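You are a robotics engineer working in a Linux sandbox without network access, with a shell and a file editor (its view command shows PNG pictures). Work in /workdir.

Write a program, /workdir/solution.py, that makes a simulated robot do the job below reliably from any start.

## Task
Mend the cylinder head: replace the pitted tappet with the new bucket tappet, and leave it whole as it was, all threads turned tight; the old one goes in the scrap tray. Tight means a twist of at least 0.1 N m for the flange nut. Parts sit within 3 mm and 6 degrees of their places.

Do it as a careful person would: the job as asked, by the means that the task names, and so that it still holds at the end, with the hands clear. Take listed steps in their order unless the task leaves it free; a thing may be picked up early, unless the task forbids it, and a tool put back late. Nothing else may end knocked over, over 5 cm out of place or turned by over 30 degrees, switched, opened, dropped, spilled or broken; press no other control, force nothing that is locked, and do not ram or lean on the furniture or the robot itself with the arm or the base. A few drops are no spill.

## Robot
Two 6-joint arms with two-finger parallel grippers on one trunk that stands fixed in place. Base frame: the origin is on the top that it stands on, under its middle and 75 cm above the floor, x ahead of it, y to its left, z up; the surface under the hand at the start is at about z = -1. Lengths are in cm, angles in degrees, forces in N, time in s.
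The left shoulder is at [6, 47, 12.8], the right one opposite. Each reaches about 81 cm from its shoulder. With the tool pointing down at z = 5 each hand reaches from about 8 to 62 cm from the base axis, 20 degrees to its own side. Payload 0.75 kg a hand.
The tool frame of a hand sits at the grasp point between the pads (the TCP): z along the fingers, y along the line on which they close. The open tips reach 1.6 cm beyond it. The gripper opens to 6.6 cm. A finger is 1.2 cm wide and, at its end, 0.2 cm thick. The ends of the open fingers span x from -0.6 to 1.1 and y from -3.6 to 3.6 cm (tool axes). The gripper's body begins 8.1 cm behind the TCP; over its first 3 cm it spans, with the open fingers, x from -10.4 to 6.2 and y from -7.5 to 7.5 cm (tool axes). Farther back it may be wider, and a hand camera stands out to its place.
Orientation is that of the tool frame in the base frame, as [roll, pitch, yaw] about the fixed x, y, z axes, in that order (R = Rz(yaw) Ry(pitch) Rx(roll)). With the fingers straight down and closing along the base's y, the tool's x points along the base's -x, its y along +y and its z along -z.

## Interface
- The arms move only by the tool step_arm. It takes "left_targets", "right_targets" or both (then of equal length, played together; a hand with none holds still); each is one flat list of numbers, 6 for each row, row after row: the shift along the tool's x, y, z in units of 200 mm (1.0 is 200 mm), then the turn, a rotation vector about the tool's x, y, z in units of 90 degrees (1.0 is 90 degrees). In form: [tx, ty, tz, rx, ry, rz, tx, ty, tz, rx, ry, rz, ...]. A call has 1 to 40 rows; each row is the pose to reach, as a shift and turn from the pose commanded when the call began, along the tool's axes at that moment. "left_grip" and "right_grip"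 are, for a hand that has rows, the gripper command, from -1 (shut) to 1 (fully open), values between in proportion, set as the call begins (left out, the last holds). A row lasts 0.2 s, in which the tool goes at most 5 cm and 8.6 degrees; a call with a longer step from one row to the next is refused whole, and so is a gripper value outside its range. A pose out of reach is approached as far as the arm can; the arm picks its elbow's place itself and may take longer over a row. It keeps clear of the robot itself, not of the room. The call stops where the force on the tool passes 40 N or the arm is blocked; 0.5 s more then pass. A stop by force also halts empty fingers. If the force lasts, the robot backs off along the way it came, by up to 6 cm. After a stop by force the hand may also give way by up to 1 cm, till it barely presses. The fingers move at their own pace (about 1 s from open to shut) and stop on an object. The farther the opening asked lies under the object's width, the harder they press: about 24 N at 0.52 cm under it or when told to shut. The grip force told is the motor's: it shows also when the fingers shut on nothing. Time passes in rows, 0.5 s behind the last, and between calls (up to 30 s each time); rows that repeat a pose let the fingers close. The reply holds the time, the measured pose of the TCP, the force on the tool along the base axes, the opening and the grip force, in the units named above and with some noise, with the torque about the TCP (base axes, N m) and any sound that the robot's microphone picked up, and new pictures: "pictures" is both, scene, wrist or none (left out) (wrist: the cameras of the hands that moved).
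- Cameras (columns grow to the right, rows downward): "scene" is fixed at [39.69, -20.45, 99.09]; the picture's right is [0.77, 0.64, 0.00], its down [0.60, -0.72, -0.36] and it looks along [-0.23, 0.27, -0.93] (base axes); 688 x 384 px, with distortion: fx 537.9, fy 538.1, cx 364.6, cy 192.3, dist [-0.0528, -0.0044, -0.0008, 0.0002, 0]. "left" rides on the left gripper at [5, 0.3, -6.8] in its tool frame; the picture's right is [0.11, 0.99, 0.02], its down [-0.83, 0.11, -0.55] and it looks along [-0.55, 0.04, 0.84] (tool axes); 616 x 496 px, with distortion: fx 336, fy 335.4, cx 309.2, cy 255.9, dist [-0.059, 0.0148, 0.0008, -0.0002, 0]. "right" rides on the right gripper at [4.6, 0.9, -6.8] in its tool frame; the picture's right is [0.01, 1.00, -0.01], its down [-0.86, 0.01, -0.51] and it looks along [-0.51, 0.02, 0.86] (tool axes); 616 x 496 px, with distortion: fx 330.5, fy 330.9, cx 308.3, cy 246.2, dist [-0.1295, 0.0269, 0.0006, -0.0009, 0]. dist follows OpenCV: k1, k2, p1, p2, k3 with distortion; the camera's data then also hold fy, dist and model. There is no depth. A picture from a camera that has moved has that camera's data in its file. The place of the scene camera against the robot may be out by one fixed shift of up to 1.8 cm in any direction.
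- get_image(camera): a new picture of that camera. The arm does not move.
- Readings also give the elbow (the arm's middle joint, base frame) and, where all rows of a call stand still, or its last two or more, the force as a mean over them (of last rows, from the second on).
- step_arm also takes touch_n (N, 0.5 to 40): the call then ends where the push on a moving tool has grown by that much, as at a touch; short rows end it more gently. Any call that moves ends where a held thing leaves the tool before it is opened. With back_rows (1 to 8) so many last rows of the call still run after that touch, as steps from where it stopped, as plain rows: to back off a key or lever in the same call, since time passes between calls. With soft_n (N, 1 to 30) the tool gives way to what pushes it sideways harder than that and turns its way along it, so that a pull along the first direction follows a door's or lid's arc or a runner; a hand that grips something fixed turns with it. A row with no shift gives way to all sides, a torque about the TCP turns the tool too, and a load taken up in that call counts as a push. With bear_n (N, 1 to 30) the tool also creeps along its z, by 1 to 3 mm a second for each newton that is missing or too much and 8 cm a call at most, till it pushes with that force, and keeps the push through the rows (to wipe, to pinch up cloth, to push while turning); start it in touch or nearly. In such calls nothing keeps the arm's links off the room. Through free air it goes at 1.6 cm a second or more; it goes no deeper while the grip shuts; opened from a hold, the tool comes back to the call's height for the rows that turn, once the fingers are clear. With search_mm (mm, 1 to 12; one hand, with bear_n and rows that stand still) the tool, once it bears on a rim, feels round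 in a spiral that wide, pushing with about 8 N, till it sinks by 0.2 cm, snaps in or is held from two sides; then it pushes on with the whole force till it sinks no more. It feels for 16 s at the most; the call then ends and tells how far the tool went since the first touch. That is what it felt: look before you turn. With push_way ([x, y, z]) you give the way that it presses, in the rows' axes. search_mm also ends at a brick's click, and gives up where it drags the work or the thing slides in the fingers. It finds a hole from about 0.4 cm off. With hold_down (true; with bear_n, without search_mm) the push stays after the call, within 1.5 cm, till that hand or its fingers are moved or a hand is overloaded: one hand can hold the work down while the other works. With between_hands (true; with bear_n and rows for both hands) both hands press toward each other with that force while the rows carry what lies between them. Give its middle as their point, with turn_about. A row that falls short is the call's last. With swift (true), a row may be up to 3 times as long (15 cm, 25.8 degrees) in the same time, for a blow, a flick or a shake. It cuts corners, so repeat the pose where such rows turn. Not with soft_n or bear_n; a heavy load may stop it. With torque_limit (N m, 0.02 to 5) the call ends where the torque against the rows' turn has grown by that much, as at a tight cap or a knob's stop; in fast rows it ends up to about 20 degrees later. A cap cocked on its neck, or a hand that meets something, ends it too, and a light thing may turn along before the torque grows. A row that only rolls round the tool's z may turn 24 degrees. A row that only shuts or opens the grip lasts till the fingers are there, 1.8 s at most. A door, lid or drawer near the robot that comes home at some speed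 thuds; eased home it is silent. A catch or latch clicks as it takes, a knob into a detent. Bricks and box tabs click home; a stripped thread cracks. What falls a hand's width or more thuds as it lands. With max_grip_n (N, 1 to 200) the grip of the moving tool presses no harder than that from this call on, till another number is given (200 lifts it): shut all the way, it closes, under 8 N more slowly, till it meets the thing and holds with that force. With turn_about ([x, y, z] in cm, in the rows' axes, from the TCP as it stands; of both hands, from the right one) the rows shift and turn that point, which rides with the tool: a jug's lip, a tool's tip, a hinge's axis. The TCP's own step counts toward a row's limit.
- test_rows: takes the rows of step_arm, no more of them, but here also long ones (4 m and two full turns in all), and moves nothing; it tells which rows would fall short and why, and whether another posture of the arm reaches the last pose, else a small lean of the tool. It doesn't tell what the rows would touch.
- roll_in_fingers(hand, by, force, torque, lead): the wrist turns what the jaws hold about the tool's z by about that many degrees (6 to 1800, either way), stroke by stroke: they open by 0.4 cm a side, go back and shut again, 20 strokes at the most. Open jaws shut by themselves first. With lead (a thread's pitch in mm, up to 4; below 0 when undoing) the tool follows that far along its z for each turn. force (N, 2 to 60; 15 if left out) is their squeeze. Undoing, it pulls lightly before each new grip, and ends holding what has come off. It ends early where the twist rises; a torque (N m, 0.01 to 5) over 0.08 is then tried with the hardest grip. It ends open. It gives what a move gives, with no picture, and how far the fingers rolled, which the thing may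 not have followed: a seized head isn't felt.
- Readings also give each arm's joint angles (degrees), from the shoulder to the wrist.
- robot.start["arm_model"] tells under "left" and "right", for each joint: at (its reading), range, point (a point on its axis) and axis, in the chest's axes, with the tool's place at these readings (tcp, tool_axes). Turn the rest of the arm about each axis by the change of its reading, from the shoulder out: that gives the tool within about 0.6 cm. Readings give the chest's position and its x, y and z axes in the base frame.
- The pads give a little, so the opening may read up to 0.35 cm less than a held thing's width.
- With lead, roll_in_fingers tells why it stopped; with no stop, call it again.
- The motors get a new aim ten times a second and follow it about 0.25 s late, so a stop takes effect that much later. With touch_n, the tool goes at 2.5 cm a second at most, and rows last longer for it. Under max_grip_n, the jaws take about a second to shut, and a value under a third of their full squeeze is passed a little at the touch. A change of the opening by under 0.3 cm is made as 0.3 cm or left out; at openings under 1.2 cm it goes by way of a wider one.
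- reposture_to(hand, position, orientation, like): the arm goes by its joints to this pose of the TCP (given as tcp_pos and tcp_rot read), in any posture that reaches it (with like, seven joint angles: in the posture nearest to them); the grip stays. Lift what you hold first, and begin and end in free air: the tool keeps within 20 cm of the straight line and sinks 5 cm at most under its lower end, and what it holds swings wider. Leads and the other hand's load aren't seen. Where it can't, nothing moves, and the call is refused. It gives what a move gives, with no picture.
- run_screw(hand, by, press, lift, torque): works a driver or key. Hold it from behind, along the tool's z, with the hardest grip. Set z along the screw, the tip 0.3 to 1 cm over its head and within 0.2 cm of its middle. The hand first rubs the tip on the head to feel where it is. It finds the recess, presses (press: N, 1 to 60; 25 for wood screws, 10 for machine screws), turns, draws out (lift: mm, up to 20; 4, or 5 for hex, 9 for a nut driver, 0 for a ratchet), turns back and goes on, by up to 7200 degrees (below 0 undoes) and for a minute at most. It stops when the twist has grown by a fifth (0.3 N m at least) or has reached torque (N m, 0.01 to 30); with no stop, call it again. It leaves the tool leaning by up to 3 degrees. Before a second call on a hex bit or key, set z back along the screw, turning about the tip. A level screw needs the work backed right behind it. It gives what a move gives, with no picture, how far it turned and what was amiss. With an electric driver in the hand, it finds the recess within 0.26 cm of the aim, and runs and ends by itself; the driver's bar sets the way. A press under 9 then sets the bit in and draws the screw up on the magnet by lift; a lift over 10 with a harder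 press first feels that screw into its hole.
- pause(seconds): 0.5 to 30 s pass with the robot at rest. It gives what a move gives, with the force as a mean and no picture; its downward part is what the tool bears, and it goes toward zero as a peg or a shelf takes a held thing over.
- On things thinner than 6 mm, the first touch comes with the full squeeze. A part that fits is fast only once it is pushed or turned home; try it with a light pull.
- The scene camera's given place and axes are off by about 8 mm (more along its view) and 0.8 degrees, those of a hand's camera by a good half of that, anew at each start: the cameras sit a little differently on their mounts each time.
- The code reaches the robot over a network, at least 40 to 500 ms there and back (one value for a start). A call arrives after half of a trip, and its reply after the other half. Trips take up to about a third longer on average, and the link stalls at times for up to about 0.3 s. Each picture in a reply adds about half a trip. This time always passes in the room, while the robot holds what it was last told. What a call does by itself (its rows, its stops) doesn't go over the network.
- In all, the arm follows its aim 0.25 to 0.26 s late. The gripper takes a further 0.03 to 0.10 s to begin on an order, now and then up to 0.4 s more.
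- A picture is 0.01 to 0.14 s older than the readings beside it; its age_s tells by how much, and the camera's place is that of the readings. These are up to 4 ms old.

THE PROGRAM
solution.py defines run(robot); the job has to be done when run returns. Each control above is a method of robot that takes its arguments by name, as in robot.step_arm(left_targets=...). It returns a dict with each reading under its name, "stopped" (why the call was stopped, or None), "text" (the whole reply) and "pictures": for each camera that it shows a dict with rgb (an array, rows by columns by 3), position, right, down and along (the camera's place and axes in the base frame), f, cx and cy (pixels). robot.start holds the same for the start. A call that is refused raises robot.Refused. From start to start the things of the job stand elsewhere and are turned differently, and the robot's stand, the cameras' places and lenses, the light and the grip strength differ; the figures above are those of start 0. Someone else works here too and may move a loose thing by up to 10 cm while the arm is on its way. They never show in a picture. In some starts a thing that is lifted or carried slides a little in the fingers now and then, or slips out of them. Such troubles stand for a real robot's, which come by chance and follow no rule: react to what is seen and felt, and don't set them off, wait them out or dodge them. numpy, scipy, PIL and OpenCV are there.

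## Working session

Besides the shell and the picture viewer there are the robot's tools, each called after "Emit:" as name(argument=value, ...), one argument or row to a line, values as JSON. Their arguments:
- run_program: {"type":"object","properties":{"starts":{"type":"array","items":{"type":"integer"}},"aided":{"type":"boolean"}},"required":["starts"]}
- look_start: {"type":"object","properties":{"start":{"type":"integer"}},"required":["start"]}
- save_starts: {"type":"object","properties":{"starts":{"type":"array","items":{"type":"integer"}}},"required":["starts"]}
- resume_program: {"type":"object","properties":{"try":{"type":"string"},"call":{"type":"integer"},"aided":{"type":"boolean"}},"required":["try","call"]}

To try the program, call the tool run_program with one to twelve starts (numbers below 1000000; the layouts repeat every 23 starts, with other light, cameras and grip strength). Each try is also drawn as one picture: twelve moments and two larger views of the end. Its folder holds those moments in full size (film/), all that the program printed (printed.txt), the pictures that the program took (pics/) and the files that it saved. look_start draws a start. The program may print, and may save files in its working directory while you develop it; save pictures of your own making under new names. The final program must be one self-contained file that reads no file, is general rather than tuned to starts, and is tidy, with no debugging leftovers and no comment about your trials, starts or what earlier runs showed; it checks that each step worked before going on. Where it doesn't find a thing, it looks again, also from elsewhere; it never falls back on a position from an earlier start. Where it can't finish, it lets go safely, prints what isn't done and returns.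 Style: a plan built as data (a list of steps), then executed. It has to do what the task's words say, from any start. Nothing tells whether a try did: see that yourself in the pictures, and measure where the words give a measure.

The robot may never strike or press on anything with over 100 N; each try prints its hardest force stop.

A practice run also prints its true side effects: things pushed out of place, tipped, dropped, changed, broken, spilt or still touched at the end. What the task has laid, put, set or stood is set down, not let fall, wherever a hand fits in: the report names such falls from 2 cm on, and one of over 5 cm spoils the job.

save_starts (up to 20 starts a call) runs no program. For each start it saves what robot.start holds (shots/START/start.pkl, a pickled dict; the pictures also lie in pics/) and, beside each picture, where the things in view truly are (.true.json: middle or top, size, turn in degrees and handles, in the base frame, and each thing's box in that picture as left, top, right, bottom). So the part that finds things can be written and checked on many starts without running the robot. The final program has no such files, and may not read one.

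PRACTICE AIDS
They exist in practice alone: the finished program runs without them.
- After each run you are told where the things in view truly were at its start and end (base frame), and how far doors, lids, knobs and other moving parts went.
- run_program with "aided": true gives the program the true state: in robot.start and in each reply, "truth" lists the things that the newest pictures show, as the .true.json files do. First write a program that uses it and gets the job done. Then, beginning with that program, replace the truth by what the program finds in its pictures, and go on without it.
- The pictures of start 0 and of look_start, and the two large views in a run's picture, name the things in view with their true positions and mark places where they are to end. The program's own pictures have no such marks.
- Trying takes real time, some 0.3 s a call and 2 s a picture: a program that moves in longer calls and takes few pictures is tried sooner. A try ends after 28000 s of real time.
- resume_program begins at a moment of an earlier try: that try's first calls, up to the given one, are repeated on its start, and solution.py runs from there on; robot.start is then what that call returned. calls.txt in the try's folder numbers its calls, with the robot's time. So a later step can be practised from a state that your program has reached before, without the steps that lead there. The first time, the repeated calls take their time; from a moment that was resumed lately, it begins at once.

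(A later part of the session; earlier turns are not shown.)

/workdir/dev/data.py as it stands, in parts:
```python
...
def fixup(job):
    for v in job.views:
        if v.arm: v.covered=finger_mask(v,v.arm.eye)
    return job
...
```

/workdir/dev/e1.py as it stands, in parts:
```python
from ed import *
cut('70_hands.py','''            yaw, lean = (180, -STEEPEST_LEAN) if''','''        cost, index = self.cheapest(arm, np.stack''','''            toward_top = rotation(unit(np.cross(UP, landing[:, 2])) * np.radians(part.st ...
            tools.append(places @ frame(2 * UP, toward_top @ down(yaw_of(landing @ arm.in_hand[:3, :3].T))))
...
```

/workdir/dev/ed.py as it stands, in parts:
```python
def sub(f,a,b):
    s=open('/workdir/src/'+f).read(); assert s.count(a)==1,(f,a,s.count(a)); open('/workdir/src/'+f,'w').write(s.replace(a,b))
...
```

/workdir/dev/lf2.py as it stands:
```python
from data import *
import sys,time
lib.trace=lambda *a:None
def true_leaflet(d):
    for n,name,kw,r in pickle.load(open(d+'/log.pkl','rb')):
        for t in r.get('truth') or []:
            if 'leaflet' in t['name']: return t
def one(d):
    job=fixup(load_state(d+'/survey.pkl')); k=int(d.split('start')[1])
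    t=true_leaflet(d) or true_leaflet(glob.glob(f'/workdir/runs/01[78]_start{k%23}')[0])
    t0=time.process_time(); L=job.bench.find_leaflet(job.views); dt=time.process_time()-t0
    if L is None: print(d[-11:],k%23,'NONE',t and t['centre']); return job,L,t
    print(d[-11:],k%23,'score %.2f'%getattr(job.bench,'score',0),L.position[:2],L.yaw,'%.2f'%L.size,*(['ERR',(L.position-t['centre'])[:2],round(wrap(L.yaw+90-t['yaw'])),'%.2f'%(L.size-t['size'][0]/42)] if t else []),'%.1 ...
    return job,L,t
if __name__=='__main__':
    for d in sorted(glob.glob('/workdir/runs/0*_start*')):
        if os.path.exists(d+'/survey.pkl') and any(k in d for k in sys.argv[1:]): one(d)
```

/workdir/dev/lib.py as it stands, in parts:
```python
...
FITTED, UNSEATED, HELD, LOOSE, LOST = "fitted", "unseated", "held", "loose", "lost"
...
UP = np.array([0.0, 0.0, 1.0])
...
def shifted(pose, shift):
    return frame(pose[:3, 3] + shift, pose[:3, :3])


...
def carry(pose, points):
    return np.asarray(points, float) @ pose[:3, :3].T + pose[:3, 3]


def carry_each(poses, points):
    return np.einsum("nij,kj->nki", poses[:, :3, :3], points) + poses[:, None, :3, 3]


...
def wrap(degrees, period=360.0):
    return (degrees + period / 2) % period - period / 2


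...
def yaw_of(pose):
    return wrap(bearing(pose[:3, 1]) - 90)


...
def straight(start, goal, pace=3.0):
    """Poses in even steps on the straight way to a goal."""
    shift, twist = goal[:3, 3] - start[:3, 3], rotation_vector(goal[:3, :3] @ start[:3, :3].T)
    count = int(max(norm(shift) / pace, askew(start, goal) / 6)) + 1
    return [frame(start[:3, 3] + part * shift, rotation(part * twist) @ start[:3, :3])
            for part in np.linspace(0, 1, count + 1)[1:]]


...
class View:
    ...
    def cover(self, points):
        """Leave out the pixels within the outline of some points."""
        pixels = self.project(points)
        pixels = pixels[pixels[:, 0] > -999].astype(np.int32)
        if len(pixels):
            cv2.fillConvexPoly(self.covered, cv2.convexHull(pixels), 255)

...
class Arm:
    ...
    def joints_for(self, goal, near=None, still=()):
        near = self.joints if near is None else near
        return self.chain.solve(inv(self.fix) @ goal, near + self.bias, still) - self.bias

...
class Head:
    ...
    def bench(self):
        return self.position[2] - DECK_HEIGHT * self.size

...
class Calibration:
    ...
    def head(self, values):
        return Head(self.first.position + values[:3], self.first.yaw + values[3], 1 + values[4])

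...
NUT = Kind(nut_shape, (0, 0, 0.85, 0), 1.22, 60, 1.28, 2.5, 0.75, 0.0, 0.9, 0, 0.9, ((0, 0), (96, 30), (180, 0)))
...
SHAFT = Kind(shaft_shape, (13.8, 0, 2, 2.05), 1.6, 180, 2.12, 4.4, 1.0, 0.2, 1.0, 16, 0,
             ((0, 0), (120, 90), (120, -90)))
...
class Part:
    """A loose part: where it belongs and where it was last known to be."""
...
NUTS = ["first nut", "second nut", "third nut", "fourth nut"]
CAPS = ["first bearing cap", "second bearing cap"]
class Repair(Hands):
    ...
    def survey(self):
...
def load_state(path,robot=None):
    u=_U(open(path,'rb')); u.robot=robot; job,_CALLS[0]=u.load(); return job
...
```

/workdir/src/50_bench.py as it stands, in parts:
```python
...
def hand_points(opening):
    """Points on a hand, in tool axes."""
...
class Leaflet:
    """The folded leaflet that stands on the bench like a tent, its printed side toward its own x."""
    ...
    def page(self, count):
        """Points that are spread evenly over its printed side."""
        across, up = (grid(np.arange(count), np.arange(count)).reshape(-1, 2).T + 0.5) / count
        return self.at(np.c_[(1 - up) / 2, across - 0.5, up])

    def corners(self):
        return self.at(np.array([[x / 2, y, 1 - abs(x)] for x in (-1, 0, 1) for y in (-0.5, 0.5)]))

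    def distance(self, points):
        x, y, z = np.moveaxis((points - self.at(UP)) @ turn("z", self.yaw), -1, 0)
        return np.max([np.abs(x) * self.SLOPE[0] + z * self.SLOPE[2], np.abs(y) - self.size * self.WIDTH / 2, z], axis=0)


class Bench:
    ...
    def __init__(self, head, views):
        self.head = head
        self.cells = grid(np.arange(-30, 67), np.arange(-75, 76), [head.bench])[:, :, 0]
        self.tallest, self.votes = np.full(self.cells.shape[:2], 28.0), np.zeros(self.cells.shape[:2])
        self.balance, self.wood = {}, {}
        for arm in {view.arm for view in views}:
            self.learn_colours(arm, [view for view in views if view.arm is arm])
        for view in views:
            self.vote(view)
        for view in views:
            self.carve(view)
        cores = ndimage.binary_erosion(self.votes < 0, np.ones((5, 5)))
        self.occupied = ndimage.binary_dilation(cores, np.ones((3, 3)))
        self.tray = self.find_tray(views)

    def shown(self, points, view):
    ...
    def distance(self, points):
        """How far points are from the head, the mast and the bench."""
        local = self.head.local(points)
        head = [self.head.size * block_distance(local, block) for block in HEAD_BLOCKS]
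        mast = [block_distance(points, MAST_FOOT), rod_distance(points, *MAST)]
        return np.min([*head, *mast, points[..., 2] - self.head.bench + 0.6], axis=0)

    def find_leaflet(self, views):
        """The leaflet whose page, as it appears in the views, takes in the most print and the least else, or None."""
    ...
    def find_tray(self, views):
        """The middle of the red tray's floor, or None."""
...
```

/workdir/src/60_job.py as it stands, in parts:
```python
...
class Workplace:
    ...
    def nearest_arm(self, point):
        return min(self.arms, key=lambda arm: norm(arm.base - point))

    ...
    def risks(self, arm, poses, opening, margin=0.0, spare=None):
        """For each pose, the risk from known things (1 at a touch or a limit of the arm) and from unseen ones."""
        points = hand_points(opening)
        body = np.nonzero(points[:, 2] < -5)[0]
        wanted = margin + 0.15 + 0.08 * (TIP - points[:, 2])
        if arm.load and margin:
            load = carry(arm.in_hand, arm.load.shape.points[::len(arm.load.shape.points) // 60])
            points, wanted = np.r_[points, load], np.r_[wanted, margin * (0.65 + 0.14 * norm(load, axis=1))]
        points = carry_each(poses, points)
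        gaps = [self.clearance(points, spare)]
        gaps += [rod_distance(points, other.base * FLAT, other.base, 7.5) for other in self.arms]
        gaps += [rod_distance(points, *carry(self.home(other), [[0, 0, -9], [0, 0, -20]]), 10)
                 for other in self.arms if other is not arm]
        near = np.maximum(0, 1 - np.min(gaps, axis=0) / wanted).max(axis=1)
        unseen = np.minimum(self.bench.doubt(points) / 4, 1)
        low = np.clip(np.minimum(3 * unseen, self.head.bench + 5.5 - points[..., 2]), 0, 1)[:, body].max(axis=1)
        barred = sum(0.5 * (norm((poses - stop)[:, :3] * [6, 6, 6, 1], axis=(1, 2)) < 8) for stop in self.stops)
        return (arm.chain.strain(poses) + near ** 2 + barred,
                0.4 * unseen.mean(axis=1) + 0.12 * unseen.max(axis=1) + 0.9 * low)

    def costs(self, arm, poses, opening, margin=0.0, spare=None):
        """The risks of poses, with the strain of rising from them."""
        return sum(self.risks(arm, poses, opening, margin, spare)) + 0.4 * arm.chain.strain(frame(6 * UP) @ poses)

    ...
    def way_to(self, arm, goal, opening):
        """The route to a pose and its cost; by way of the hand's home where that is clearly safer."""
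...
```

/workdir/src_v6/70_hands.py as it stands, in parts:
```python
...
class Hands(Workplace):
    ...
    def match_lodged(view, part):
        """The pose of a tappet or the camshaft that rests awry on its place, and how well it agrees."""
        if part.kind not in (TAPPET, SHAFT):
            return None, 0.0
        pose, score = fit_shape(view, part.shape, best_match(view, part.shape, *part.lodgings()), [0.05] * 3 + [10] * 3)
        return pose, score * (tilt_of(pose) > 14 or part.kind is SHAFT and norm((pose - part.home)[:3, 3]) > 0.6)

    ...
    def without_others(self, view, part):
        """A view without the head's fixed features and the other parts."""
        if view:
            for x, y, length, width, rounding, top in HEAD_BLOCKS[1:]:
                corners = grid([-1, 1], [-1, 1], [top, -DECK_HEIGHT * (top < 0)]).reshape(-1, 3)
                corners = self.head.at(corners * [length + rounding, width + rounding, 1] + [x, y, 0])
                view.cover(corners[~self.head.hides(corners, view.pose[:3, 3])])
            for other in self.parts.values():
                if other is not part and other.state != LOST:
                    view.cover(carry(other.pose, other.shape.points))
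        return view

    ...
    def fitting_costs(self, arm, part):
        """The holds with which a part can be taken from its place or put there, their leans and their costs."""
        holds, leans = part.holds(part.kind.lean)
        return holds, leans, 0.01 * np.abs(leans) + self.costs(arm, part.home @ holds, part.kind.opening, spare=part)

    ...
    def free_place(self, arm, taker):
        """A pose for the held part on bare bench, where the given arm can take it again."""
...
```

```bash
cd /workdir/dev; python3 - <<'E'
from ed import *
sub('50_bench.py','''        self.tray = self.find_tray(views)
''','''        self.tray, self.leaflet = self.find_tray(views), self.find_leaflet(views)
''')
sub('50_bench.py','''        """How far points are from the head, the mast and the bench."""
''','''        """How far points are from the head, the mast, the bench and a margin round the leaflet."""
''')
sub('50_bench.py','''        return np.min([*head, *mast, points[..., 2] - self.head.bench + 0.6], axis=0)
''','''        return np.min([*head, *mast, points[..., 2] - self.head.bench + 0.6, self.leaflet_gap(points) - 1.2], axis=0)

    def leaflet_gap(self, points):
        return self.leaflet.distance(points) if self.leaflet else np.full(points.shape[:-1], np.inf)
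''')
sub('50_bench.py','''        return np.max([np.abs(x) * self.SLOPE[0] + z * self.SLOPE[2], np.abs(y) - self.size * self.WIDTH / 2, z], axis=0)
''','''        beside = np.abs(y) - self.size * self.WIDTH / 2
        return np.max([np.abs(x) * self.SLOPE[0] + z * self.SLOPE[2], beside, z], axis=0)
''')
sub('60_job.py','''        if arm.load and margin:
            load = carry(arm.in_hand, arm.load.shape.points[::len(arm.load.shape.points) // 60])
            points, wanted = np.r_[points, load], np.r_[wanted, margin * (0.65 + 0.14 * norm(load, axis=1))]
''','''        barred = sum(0.5 * (norm((poses - stop)[:, :3] * [6, 6, 6, 1], axis=(1, 2)) < 8) for stop in self.stops)
        if arm.load and margin:
            load = carry(arm.in_hand, arm.load.shape.points[::len(arm.load.shape.points) // 60])
            points, wanted = np.r_[points, load], np.r_[wanted, margin * (0.65 + 0.14 * norm(load, axis=1))]
            over_leaflet = self.bench.leaflet_gap(np.minimum(carry_each(poses, load), [np.inf, np.inf, 16])) < 2
            barred = barred + 0.3 * over_leaflet.any(axis=1)
''')
sub('60_job.py','''        low = np.clip(np.minimum(3 * unseen, self.head.bench + 5.5 - points[..., 2]), 0, 1)[:, body].max(axis=1)
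        barred = sum(0.5 * (norm((poses - stop)[:, :3] * [6, 6, 6, 1], axis=(1, 2)) < 8) for stop in self.stops)
''','''        low = np.clip(np.minimum(3 * unseen, self.head.bench + 5.5 - points[..., 2]), 0, 1)[:, body].max(axis=1)
''')
sub('70_hands.py','''        """A view without the head's fixed features and the other parts."""
        if view:
''','''        """A view without the leaflet, the head's fixed features and the other parts."""
        if view:
            if self.bench.leaflet:
                view.cover(np.r_[self.bench.leaflet.corners(), self.bench.leaflet.page(30)])
''')
E
cd ..; sh dev/build.sh; cd dev; cat > lf5.py <<'E'
from lf2 import *
def prep(d):
    job=fixup(load_state(d+'/survey.pkl')); c='/tmp/leaf_'+d.split('/')[-1]
    if os.path.exists(c): job.bench.leaflet=Leaflet(*pickle.load(open(c,'rb')))
    else: L=job.bench.leaflet=job.bench.find_leaflet(job.views); pickle.dump((L.position,L.yaw,L.size),open(c,'wb'))
    t=true_leaflet(d) or true_leaflet(glob.glob(f"/workdir/runs/01[78]_start{int(d.split('start')[1])%23}")[0])
    job.true=Leaflet(np.array([*t['centre'][:2],job.head.bench]),t['yaw']-90,t['size'][0]/42) if t else job.bench.leaflet
    job.stops=[]; job.bench.__dict__.setdefault('occupied',job.bench.votes<-99)
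    for n,p in list(job.parts.items()): job.parts[n]=Part(n,p.kind,p.size,p.home)
    return job
def put(arm,pose):
    for p in straight(arm.pose,pose): arm.joints=arm.joints_for(p)
def gap(job,arm,way):
    P=hand_points(3)
    if arm.load: P=np.r_[P,carry(arm.in_hand,arm.load.shape.points)]
    return job.true.distance(carry_each(np.array(way),P)).min()
if __name__=='__main__':
  for name in sys.argv[1:]:
    job=prep('/workdir/runs/'+name); out=[]; t0=time.process_time()
    for n in NUTS+CAPS+['camshaft']:
        part=job.parts[n]; pref=job.nearest_arm(part.position); ch={a:job.fitting_costs(a,part) for a in job.arms}
        arm=min(job.arms,key=lambda a:ch[a][2].min()+.3*(a is not pref)); hold=ch[arm][0][ch[arm][2].argmin()]
        put(arm,shifted(part.pose@hold,(part.kind.entry+1.2)*UP)); arm.load,arm.in_hand,part.state=part,inv(hold),HELD
        pose=job.free_place(arm,arm); cost,way=job.way_to(arm,shifted(pose@hold,6*UP),3)
        s=f'{arm.side[0]}({pose[0,3]:.0f},{pose[1,3]:.0f}) c{cost:.2f} z{max(p[2,3] for p in way):.0f} g{gap(job,arm,way+[pose@hold]):.0f}'
        if part.kind is not NUT or cost>.25: out.append(s+(f' turn {wrap(yaw_of(pose)-yaw_of(part.home)):.0f}' if part.kind is SHAFT else ''))
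        part.pose,part.state,arm.load=pose,LOOSE,None
    print(name,int(name.split('start')[1])%23,' | '.join(out),'%.0fs'%(time.process_time()-t0),flush=True)
E
python3 lf5.py 034_start70 034_start71 034_start72 034_start73 034_start74 034_start75 034_start78 036_start69 > /tmp/a.txt & python3 lf5.py 034_start79 036_start83 036_start85 026_start42 026_start43 036_start90 026_start45 036_start82 > /tmp/b.txt; wait; cat /tmp/a.txt /tmp/b.txt
```

```text
034_start70 1 r(34,-41) c0.11 z19 g5 | r(30,-47) c0.09 z19 g6 | r(42,-45) c0.08 z28 g5 turn -30 6s
034_start71 2 l(30,15) c0.07 z19 g5 | r(32,-37) c0.07 z19 g6 | r(40,-43) c0.17 z23 g3 turn -90 4s
034_start72 3 r(30,-43) c0.15 z24 g5 | r(40,-41) c0.14 z24 g4 | r(44,-49) c0.64 z34 g4 turn -30 9s
034_start73 4 r(30,-51) c0.12 z21 g5 | r(40,-49) c0.12 z21 g3 | r(44,-55) c0.57 z31 g4 turn -75 10s
034_start74 5 l(10,21) c0.07 z19 g14 | r(34,-35) c0.08 z21 g2 | r(40,-41) c0.05 z28 g5 turn -60 5s
034_start75 6 r(32,-29) c0.07 z18 g9 | r(30,-35) c0.07 z18 g13 | r(38,-39) c0.07 z18 g6 turn -15 3s
034_start78 9 r(32,-35) c0.07 z19 g9 | r(28,-41) c0.07 z19 g12 | r(40,-41) c0.15 z21 g4 turn -45 4s
036_start69 0 r(12,-27) c0.07 z18 g15 | r(-2,-29) c0.08 z20 g3 | r(30,-13) c0.18 z18 g21 turn 0 4s
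034_start79 10 r(30,-49) c0.11 z19 g3 | r(30,-55) c0.10 z21 g4 | r(48,-49) c0.85 z33 g3 turn -120 10s
036_start83 14 r(34,-45) c0.21 z23 g4 | r(40,-41) c0.17 z25 g3 | r(40,-51) c0.73 z34 g3 turn -60 11s
036_start85 16 r(30,-59) c0.15 z20 g6 | r(38,-63) c0.15 z20 g4 | r(22,-57) c0.17 z31 g2 turn -15 9s
026_start42 19 r(30,-43) c0.09 z21 g5 | r(30,-49) c0.08 z21 g5 | r(42,-53) c0.09 z28 g4 turn -90 6s
026_start43 20 r(36,-43) c0.09 z18 g4 | r(30,-49) c0.07 z18 g6 | r(48,-49) c0.09 z28 g5 turn -75 6s
036_start90 21 l(10,25) c0.07 z18 g15 | r(30,-23) c0.07 z18 g3 | r(36,-29) c0.15 z20 g6 turn -45 4s
026_start45 22 r(34,-37) c0.12 z24 g2 | r(32,-43) c0.09 z18 g5 | r(40,-45) c0.49 z27 g2 turn -15 6s
036_start82 13 r(24,-25) c0.07 z18 g21 | l(-10,15) c0.37 z17 g4 | r(26,-43) c0.07 z18 g18 turn 15 4s
```

```bash
cd /workdir && wc -l src/* && ls runs | tail -20
```

```text
   156 src/10_geometry.py
   127 src/20_view.py
   257 src/30_arm.py
   137 src/40_head.py
   317 src/45_shapes.py
   251 src/50_bench.py
   199 src/60_job.py
   447 src/70_hands.py
   404 src/80_steps.py
  2295 total
035_start85
035_start86
035_start87
035_start88
035_start89
035_start90
035_start91
035_start92
036_start69
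036_start76
036_start77
036_start80
036_start81
036_start82
036_start83
036_start84
036_start85
036_start86
036_start87
036_start90
```

```bash
cd /workdir && cat src/50_bench*
```

```text
# ---------------------------------------------------------------------------------------------------- the bench

TRAY = np.array([6.1, 4.8, 2.4])
TRAY_FLOOR = 0.4
# The head's fixed features as upright blocks: middle, half length, half width, rounding, top.
HEAD_BLOCKS = np.array([(0, 0, 13.9, 6.05, 0.5, 0)]
                       + [(x, y, 1.65, 1.4, 0, 2 - DECK_HEIGHT) for x in (-9.75, 9.75) for y in (-7.35, 7.35)]
                       + [(0, y, 13.5, 0, 0.4, RIM[2]) for y in (-5.65, 5.65)]
                       + [(x, 0, 0, 5.65, 0.4, RIM[2]) for x in (-13.47, 13.47)]
                       + [(x, 0, 0.82, 2.96, 0, 2.68) for x in BEARINGS]
                       + [(x, y, 0, 0, 0.4, STUD_TOP) for x in BEARINGS for y in (-STUD_SPAN, STUD_SPAN)])
# The robot's own camera mast: its foot as such a block, and its pole as two ends and a radius.
MAST_FOOT, MAST = np.array([0, 0, 0, 0, 5.7, 8.5]), ([0, 0, 10], [-17, 0, 55], 3.3)


def tint(colour):
    """Hue and saturation as the angle and size of a complex number."""
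    return colour @ np.exp(2j * np.pi * np.arange(3) / 3).astype(np.complex64) / (colour.max(axis=-1) + 10)


def hand_points(opening):
    """Points on a hand, in tool axes."""
    points = []
    for back in (0, 0.8, 1.6, 2.6, 3.6, 4.8, 6, 7.5, 9):
        across = np.linspace(-0.15 - 0.35 * min(back, 5.5), 0.85 + 0.2 * min(back, 5.5), 3)
        outward = opening / 2 + np.linspace(0, 0.17 + 0.45 * back, 3)
        points.append(grid(across, np.r_[outward, -outward], [TIP - back]))
    points.append(grid([-3.5, 0, 3.5], np.linspace(-7.5, 7.5, 7), [-8.1, -11]))
    points.append(grid([-10.4, -8, -5.5], [-2.6, 0, 2.6], [-8.1, -11.5, -15]))
    points.append(grid([4, 6.2], [-1.5, 0.3, 2.1], [-6.2, -9]))
    points += [4 * circle(8) - back * UP for back in (15, 20)]
    return np.vstack([part.reshape(-1, 3) for part in points])


class Leaflet:
    """The folded leaflet that stands on the bench like a tent, its printed side toward its own x."""
    DEPTH, WIDTH, HEIGHT = 19.2, 42.0, 26.5
    SLOPE = unit(np.array([HEIGHT, 0, DEPTH / 2]))

    def __init__(self, position, yaw, size):
        self.position, self.yaw, self.size = position, yaw, size
        self.normal = turn("z", yaw) @ self.SLOPE

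    def at(self, points):
        """Points that are given as parts of its depth, its width and its height."""
        return self.position + self.size * (points * [self.DEPTH, self.WIDTH, self.HEIGHT]) @ turn("z", self.yaw).T

    def page(self, count):
        """Points that are spread evenly over its printed side."""
        across, up = (grid(np.arange(count), np.arange(count)).reshape(-1, 2).T + 0.5) / count
        return self.at(np.c_[(1 - up) / 2, across - 0.5, up])

    def corners(self):
        return self.at(np.array([[x / 2, y, 1 - abs(x)] for x in (-1, 0, 1) for y in (-0.5, 0.5)]))

    def distance(self, points):
        x, y, z = np.moveaxis((points - self.at(UP)) @ turn("z", self.yaw), -1, 0)
        beside = np.abs(y) - self.size * self.WIDTH / 2
        return np.max([np.abs(x) * self.SLOPE[0] + z * self.SLOPE[2], beside, z], axis=0)


class Bench:
    """A map of the bench in cells of 1 cm: where it is bare, and how tall things elsewhere can be at the most."""

    def __init__(self, head, views):
        self.head = head
        self.cells = grid(np.arange(-30, 67), np.arange(-75, 76), [head.bench])[:, :, 0]
        self.tallest, self.votes = np.full(self.cells.shape[:2], 28.0), np.zeros(self.cells.shape[:2])
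        self.balance, self.wood = {}, {}
        for arm in {view.arm for view in views}:
            self.learn_colours(arm, [view for view in views if view.arm is arm])
        for view in views:
            self.vote(view)
        for view in views:
            self.carve(view)
        cores = ndimage.binary_erosion(self.votes < 0, np.ones((5, 5)))
        self.occupied = ndimage.binary_dilation(cores, np.ones((3, 3)))
        self.tray, self.leaflet = self.find_tray(views), self.find_leaflet(views)

    def shown(self, points, view):
        return view.shows(view.project(points)) & ~self.head.hides(points, view.pose[:3, 3])

    def learn_colours(self, arm, views):
        """A camera's white balance from the head's grey rim, and the commonest clear colour around the head."""
        def colours(points):
            return np.vstack([view.sample(view.project(points[self.shown(points, view)]), view.colour)
                              for view in views])

        rim = colours(self.head.at(grid(np.arange(-12, 12.1, 0.5), [-5.65, 5.65], [RIM[2]]).reshape(-1, 3))) + 1
        rim = rim[rim.max(axis=1) <= max(245, np.percentile(rim.max(axis=1), 25))]
        self.balance[arm] = np.median(rim.mean(axis=1, keepdims=True) / rim, axis=0)
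        around = grid(np.arange(-26, 26.1, 0.5), np.arange(-18, 18.1, 0.5), [-DECK_HEIGHT]).reshape(-1, 3)
        tints = tint(colours(self.head.at(around)) * self.balance[arm])
        tints = tints[(np.abs(tints) > 0.15) & (np.angle(tints) > 0.15)]
        tints = tints[::len(tints) // 1500 + 1]
        near = np.abs(tints[:, None] - tints) < 0.07
        self.wood[arm] = tints[near[near.sum(axis=1).argmax()]].mean()

    def tints(self, view):
        return tint(cv2.GaussianBlur(view.colour, (0, 0), 1.0) * self.balance[view.arm])

    def bare_pixels(self, view):
        ratio = self.tints(view) / self.wood[view.arm]
        glare = view.colour.max(axis=2) > 245
        return ((np.angle(ratio) > -0.22) & (np.angle(ratio) < 0.25 + 0.3 * glare) & (np.abs(ratio) > 0.62)
                & (np.abs(ratio) < 1.45) & (view.grey > 30)).astype(np.uint8)

    def red_pixels(self, view):
        tints, wood = self.tints(view), self.wood[view.arm]
        return ((tints.real > 0.45) & (np.abs(tints - 0.68) < 0.8 * np.abs(tints - wood))).astype(np.uint8)

    def deck_pixels(self, view):
        """The pixels that show the bare deck or its holes."""
        pixels = grid(*map(np.arange, view.grey.shape))[..., ::-1]
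        points = view.on_level(pixels, self.head.position[2])
        inside, tints = self.head.covers(points, -0.8), self.tints(view)
        plain = inside & (np.abs(self.head.local(points)[..., 1]) > 3) & (view.covered == 0)
        if not plain.any():
            return plain
        usual = np.median(tints.real[plain]) + 1j * np.median(tints.imag[plain])
        holes = np.min([norm(points - hole, axis=-1) for hole in self.head.at(HOLES)], axis=0) < HOLE_RADIUS
        return inside & (holes | (np.abs(tints - usual) < 0.09) & (view.grey > 0.55 * np.median(view.grey[plain])))

    def print_pixels(self, view):
        """1 where a view shows print on paper, -1 where it shows bare bench and a little under 0 where it is plain."""
        bare = cv2.morphologyEx(self.bare_pixels(view), cv2.MORPH_OPEN, np.ones((15, 15)))
        paper = cv2.morphologyEx(view.grey, cv2.MORPH_CLOSE, np.ones((9, 9)))
        lines = (view.grey < 0.85 * paper) & (paper > np.median(view.grey[view.covered == 0]))
        density = cv2.dilate(cv2.blur(lines.astype(np.float32), (41, 41)), np.ones((41, 41)))
        return np.where(bare, -1, np.minimum(20 * density - 0.3, 1))

    def vote(self, view):
        steep = self.shown(self.cells, view) * np.maximum(0, unit(view.pose[:3, 3] - self.cells)[..., 2] - 0.4) ** 3
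        self.votes += steep * (2.0 * view.sample(view.project(self.cells), self.bare_pixels(view)) - 1)

    @property
    def bare(self):
        patches = ndimage.label(ndimage.binary_opening(np.pad(self.votes[1:-1, 1:-1] > 0, 1), np.ones((3, 3))))[0]
        return (np.bincount(patches.ravel())[patches] > 250) & (patches > 0)

    def carve(self, view):
        """Every ray that ends on bare bench has passed through free air."""
        bare, eye = cv2.erode(self.bare_pixels(view), np.ones((5, 5))), view.pose[:3, 3]
        for height in np.arange(0, eye[2] - self.head.bench - 2, 1.5):
            ends = eye + (self.cells + height * UP - eye) / (1 - height / (eye[2] - self.head.bench))
            free = self.shown(ends, view) & (view.sample(view.project(ends), bare) > 0)
            free &= self.read(self.bare, ends) > 0
            self.tallest[free] = np.minimum(self.tallest[free], height)

    def revise(self, view):
        """Strike off the cells on which a new view shows something."""
        steep = self.shown(self.cells, view) & (unit(view.pose[:3, 3] - self.cells)[..., 2] > 0.7)
        taken = steep & (view.sample(view.project(self.cells), self.bare_pixels(view)) == 0)
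        self.votes[ndimage.binary_opening(taken, np.ones((2, 2)))] = -1

    def read(self, field, points):
        index = np.moveaxis((points - self.cells[0, 0])[..., :2], -1, 0)
        return ndimage.map_coordinates(field.astype(float), index, order=1, mode="nearest")

    def room(self, points):
        """How far points are from anything but bare bench, and from the bench's edge or something large."""
        bare = self.bare
        large = ndimage.binary_opening(~bare & ~self.head.covers(self.cells, 3), np.ones((11, 11)))
        return [self.read(ndimage.distance_transform_edt(free), points) for free in (bare, ~large)]

    def openness(self, points):
        """The share of bare bench around points."""
        return self.read(ndimage.uniform_filter(self.bare.astype(float), 11), points)

    def in_tray(self, points, radius):
        return self.tray is not None and norm((points - self.tray)[..., :2], axis=-1) < radius

    def floor(self, points):
        """The points of the deck, the tray or the bench that lie under points."""
        level = np.where(self.head.covers(points), self.head.position[2],
                         self.head.bench + TRAY_FLOOR * self.in_tray(points, 5.5))
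        return points * FLAT + level[..., None] * UP

    def promise(self, part, spots, view):
        """How much each spot looks as if it bore something as large as a part, with bare ground around it."""
        def share(radius):
            pixels = view.project(spots[:, None] + radius * circle(12) + part.height / 2 * UP)
            shown = view.shows(pixels)
            return (view.sample(pixels, ground) * shown).sum(axis=1) / np.maximum(shown.sum(axis=1), 6)

        ground = self.bare_pixels(view) | self.red_pixels(view) | self.deck_pixels(view)
        free = self.shown(spots + part.height * UP, view) & (self.distance(spots + 0.6 * UP) > 0.3)
        free &= (self.read(self.occupied, spots) < 0.5) | self.in_tray(spots, 7) | self.head.covers(spots)
        return free * share(0.9 + 1.1 * sum(part.kind.block[1:3])) * (1 - 0.6 * share(0.45))

    def doubt(self, points):
        """How deep points lie in space that no camera has seen to be free, apart from around the head and the mast."""
        known = self.head.covers(self.cells, 4) | (norm(self.cells[..., :2] - [-2, 0], axis=-1) < 10)
        tallest = np.where(known, np.minimum(self.tallest, 3), ndimage.median_filter(self.tallest, 3))
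        height = self.read(tallest, points)
        return np.maximum(0, height - np.maximum(points[..., 2] - self.head.bench, 0))

    def distance(self, points):
        """How far points are from the head, the mast, the bench and a margin round the leaflet."""
        local = self.head.local(points)
        head = [self.head.size * block_distance(local, block) for block in HEAD_BLOCKS]
        mast = [block_distance(points, MAST_FOOT), rod_distance(points, *MAST)]
        return np.min([*head, *mast, points[..., 2] - self.head.bench + 0.6, self.leaflet_gap(points) - 1.2], axis=0)

    def leaflet_gap(self, points):
        return self.leaflet.distance(points) if self.leaflet else np.full(points.shape[:-1], np.inf)

    def find_leaflet(self, views):
        """The leaflet whose page, as it appears in the views, takes in the most print and the least else, or None."""
        def best(spots, yaws, sizes, count):
            fits = []
            for yaw, size in product(yaws, sizes):
                model = Leaflet(-self.cells[0, 0], yaw, size)
                toward_head = (self.head.position - spots) * FLAT
                facing = spots[toward_head @ model.normal > np.maximum(14, norm(toward_head, axis=1) / 2)]
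                if len(facing):
                    index = (facing[:, None] + model.page(count)) / [1, 1, 2]
                    scores = ndimage.map_coordinates(flux @ model.normal, index.T, order=1).mean(axis=0) * size ** 2
                    fits.append((scores.max(), Leaflet(facing[scores.argmax()], yaw, size)))
            return max(fits, key=lambda fit: fit[0])

        space = self.cells[:, :, None] + np.arange(0, 31, 2)[:, None] * UP
        flux = np.zeros(space.shape)
        for view in views:
            eye, pixels = view.pose[:3, 3], view.project(space)
            clear = view.shows(pixels) & ~self.head.hides(eye + 100 * unit(space - eye), eye)
            weight = 1000 / np.maximum(norm(eye - space, axis=-1), 12) ** 3
            flux += (clear * weight * view.sample(pixels, self.print_pixels(view)))[..., None] * (eye - space)
        rough = best(self.cells[::3, ::3].reshape(-1, 3), range(0, 360, 8), [1], 8)[1]
        steps = np.arange(-5, 5.1, 0.5)
        score, leaflet = best(rough.position + grid(steps, steps, [0]).reshape(-1, 3), rough.yaw + np.arange(-8, 9),
                              np.arange(0.91, 1.11, 0.03), 20)
        trace("leaflet", score, leaflet.position, leaflet.yaw, leaflet.size)
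        return leaflet if score > 0.12 else None

    def find_tray(self, views):
        """The middle of the red tray's floor, or None."""
        cells = grid(np.arange(-25, 55, 0.5), np.arange(-55, 55, 0.5), [self.head.bench])[:, :, 0]
        votes, seen = np.zeros(cells.shape[:2]), np.zeros(cells.shape[:2])
        for view in views:
            levels = np.array([cells + TRAY_FLOOR * UP, cells + TRAY[2] * UP])
            shown = self.shown(levels, view).all(axis=0)
            votes += shown * (1.5 * view.sample(view.project(levels), self.red_pixels(view)).all(axis=0) - 0.5)
            seen += shown
        evidence = np.clip(2 * votes / np.maximum(seen, 1), -1, 1)
        offsets = grid(np.arange(-8, 8.1, 0.5), np.arange(-8, 8.1, 0.5), [0])[:, :, 0]
        boxes = [(np.abs(offsets @ turn("z", yaw)) <= TRAY).all(axis=-1) for yaw in range(0, 180, 10)]
        match = np.max([cv2.filter2D(evidence, -1, box / box.sum()) for box in boxes], axis=0)
        return cells[match > match.max() - 0.01].mean(axis=0) + TRAY_FLOOR * UP if match.max() > 0.3 else None
```

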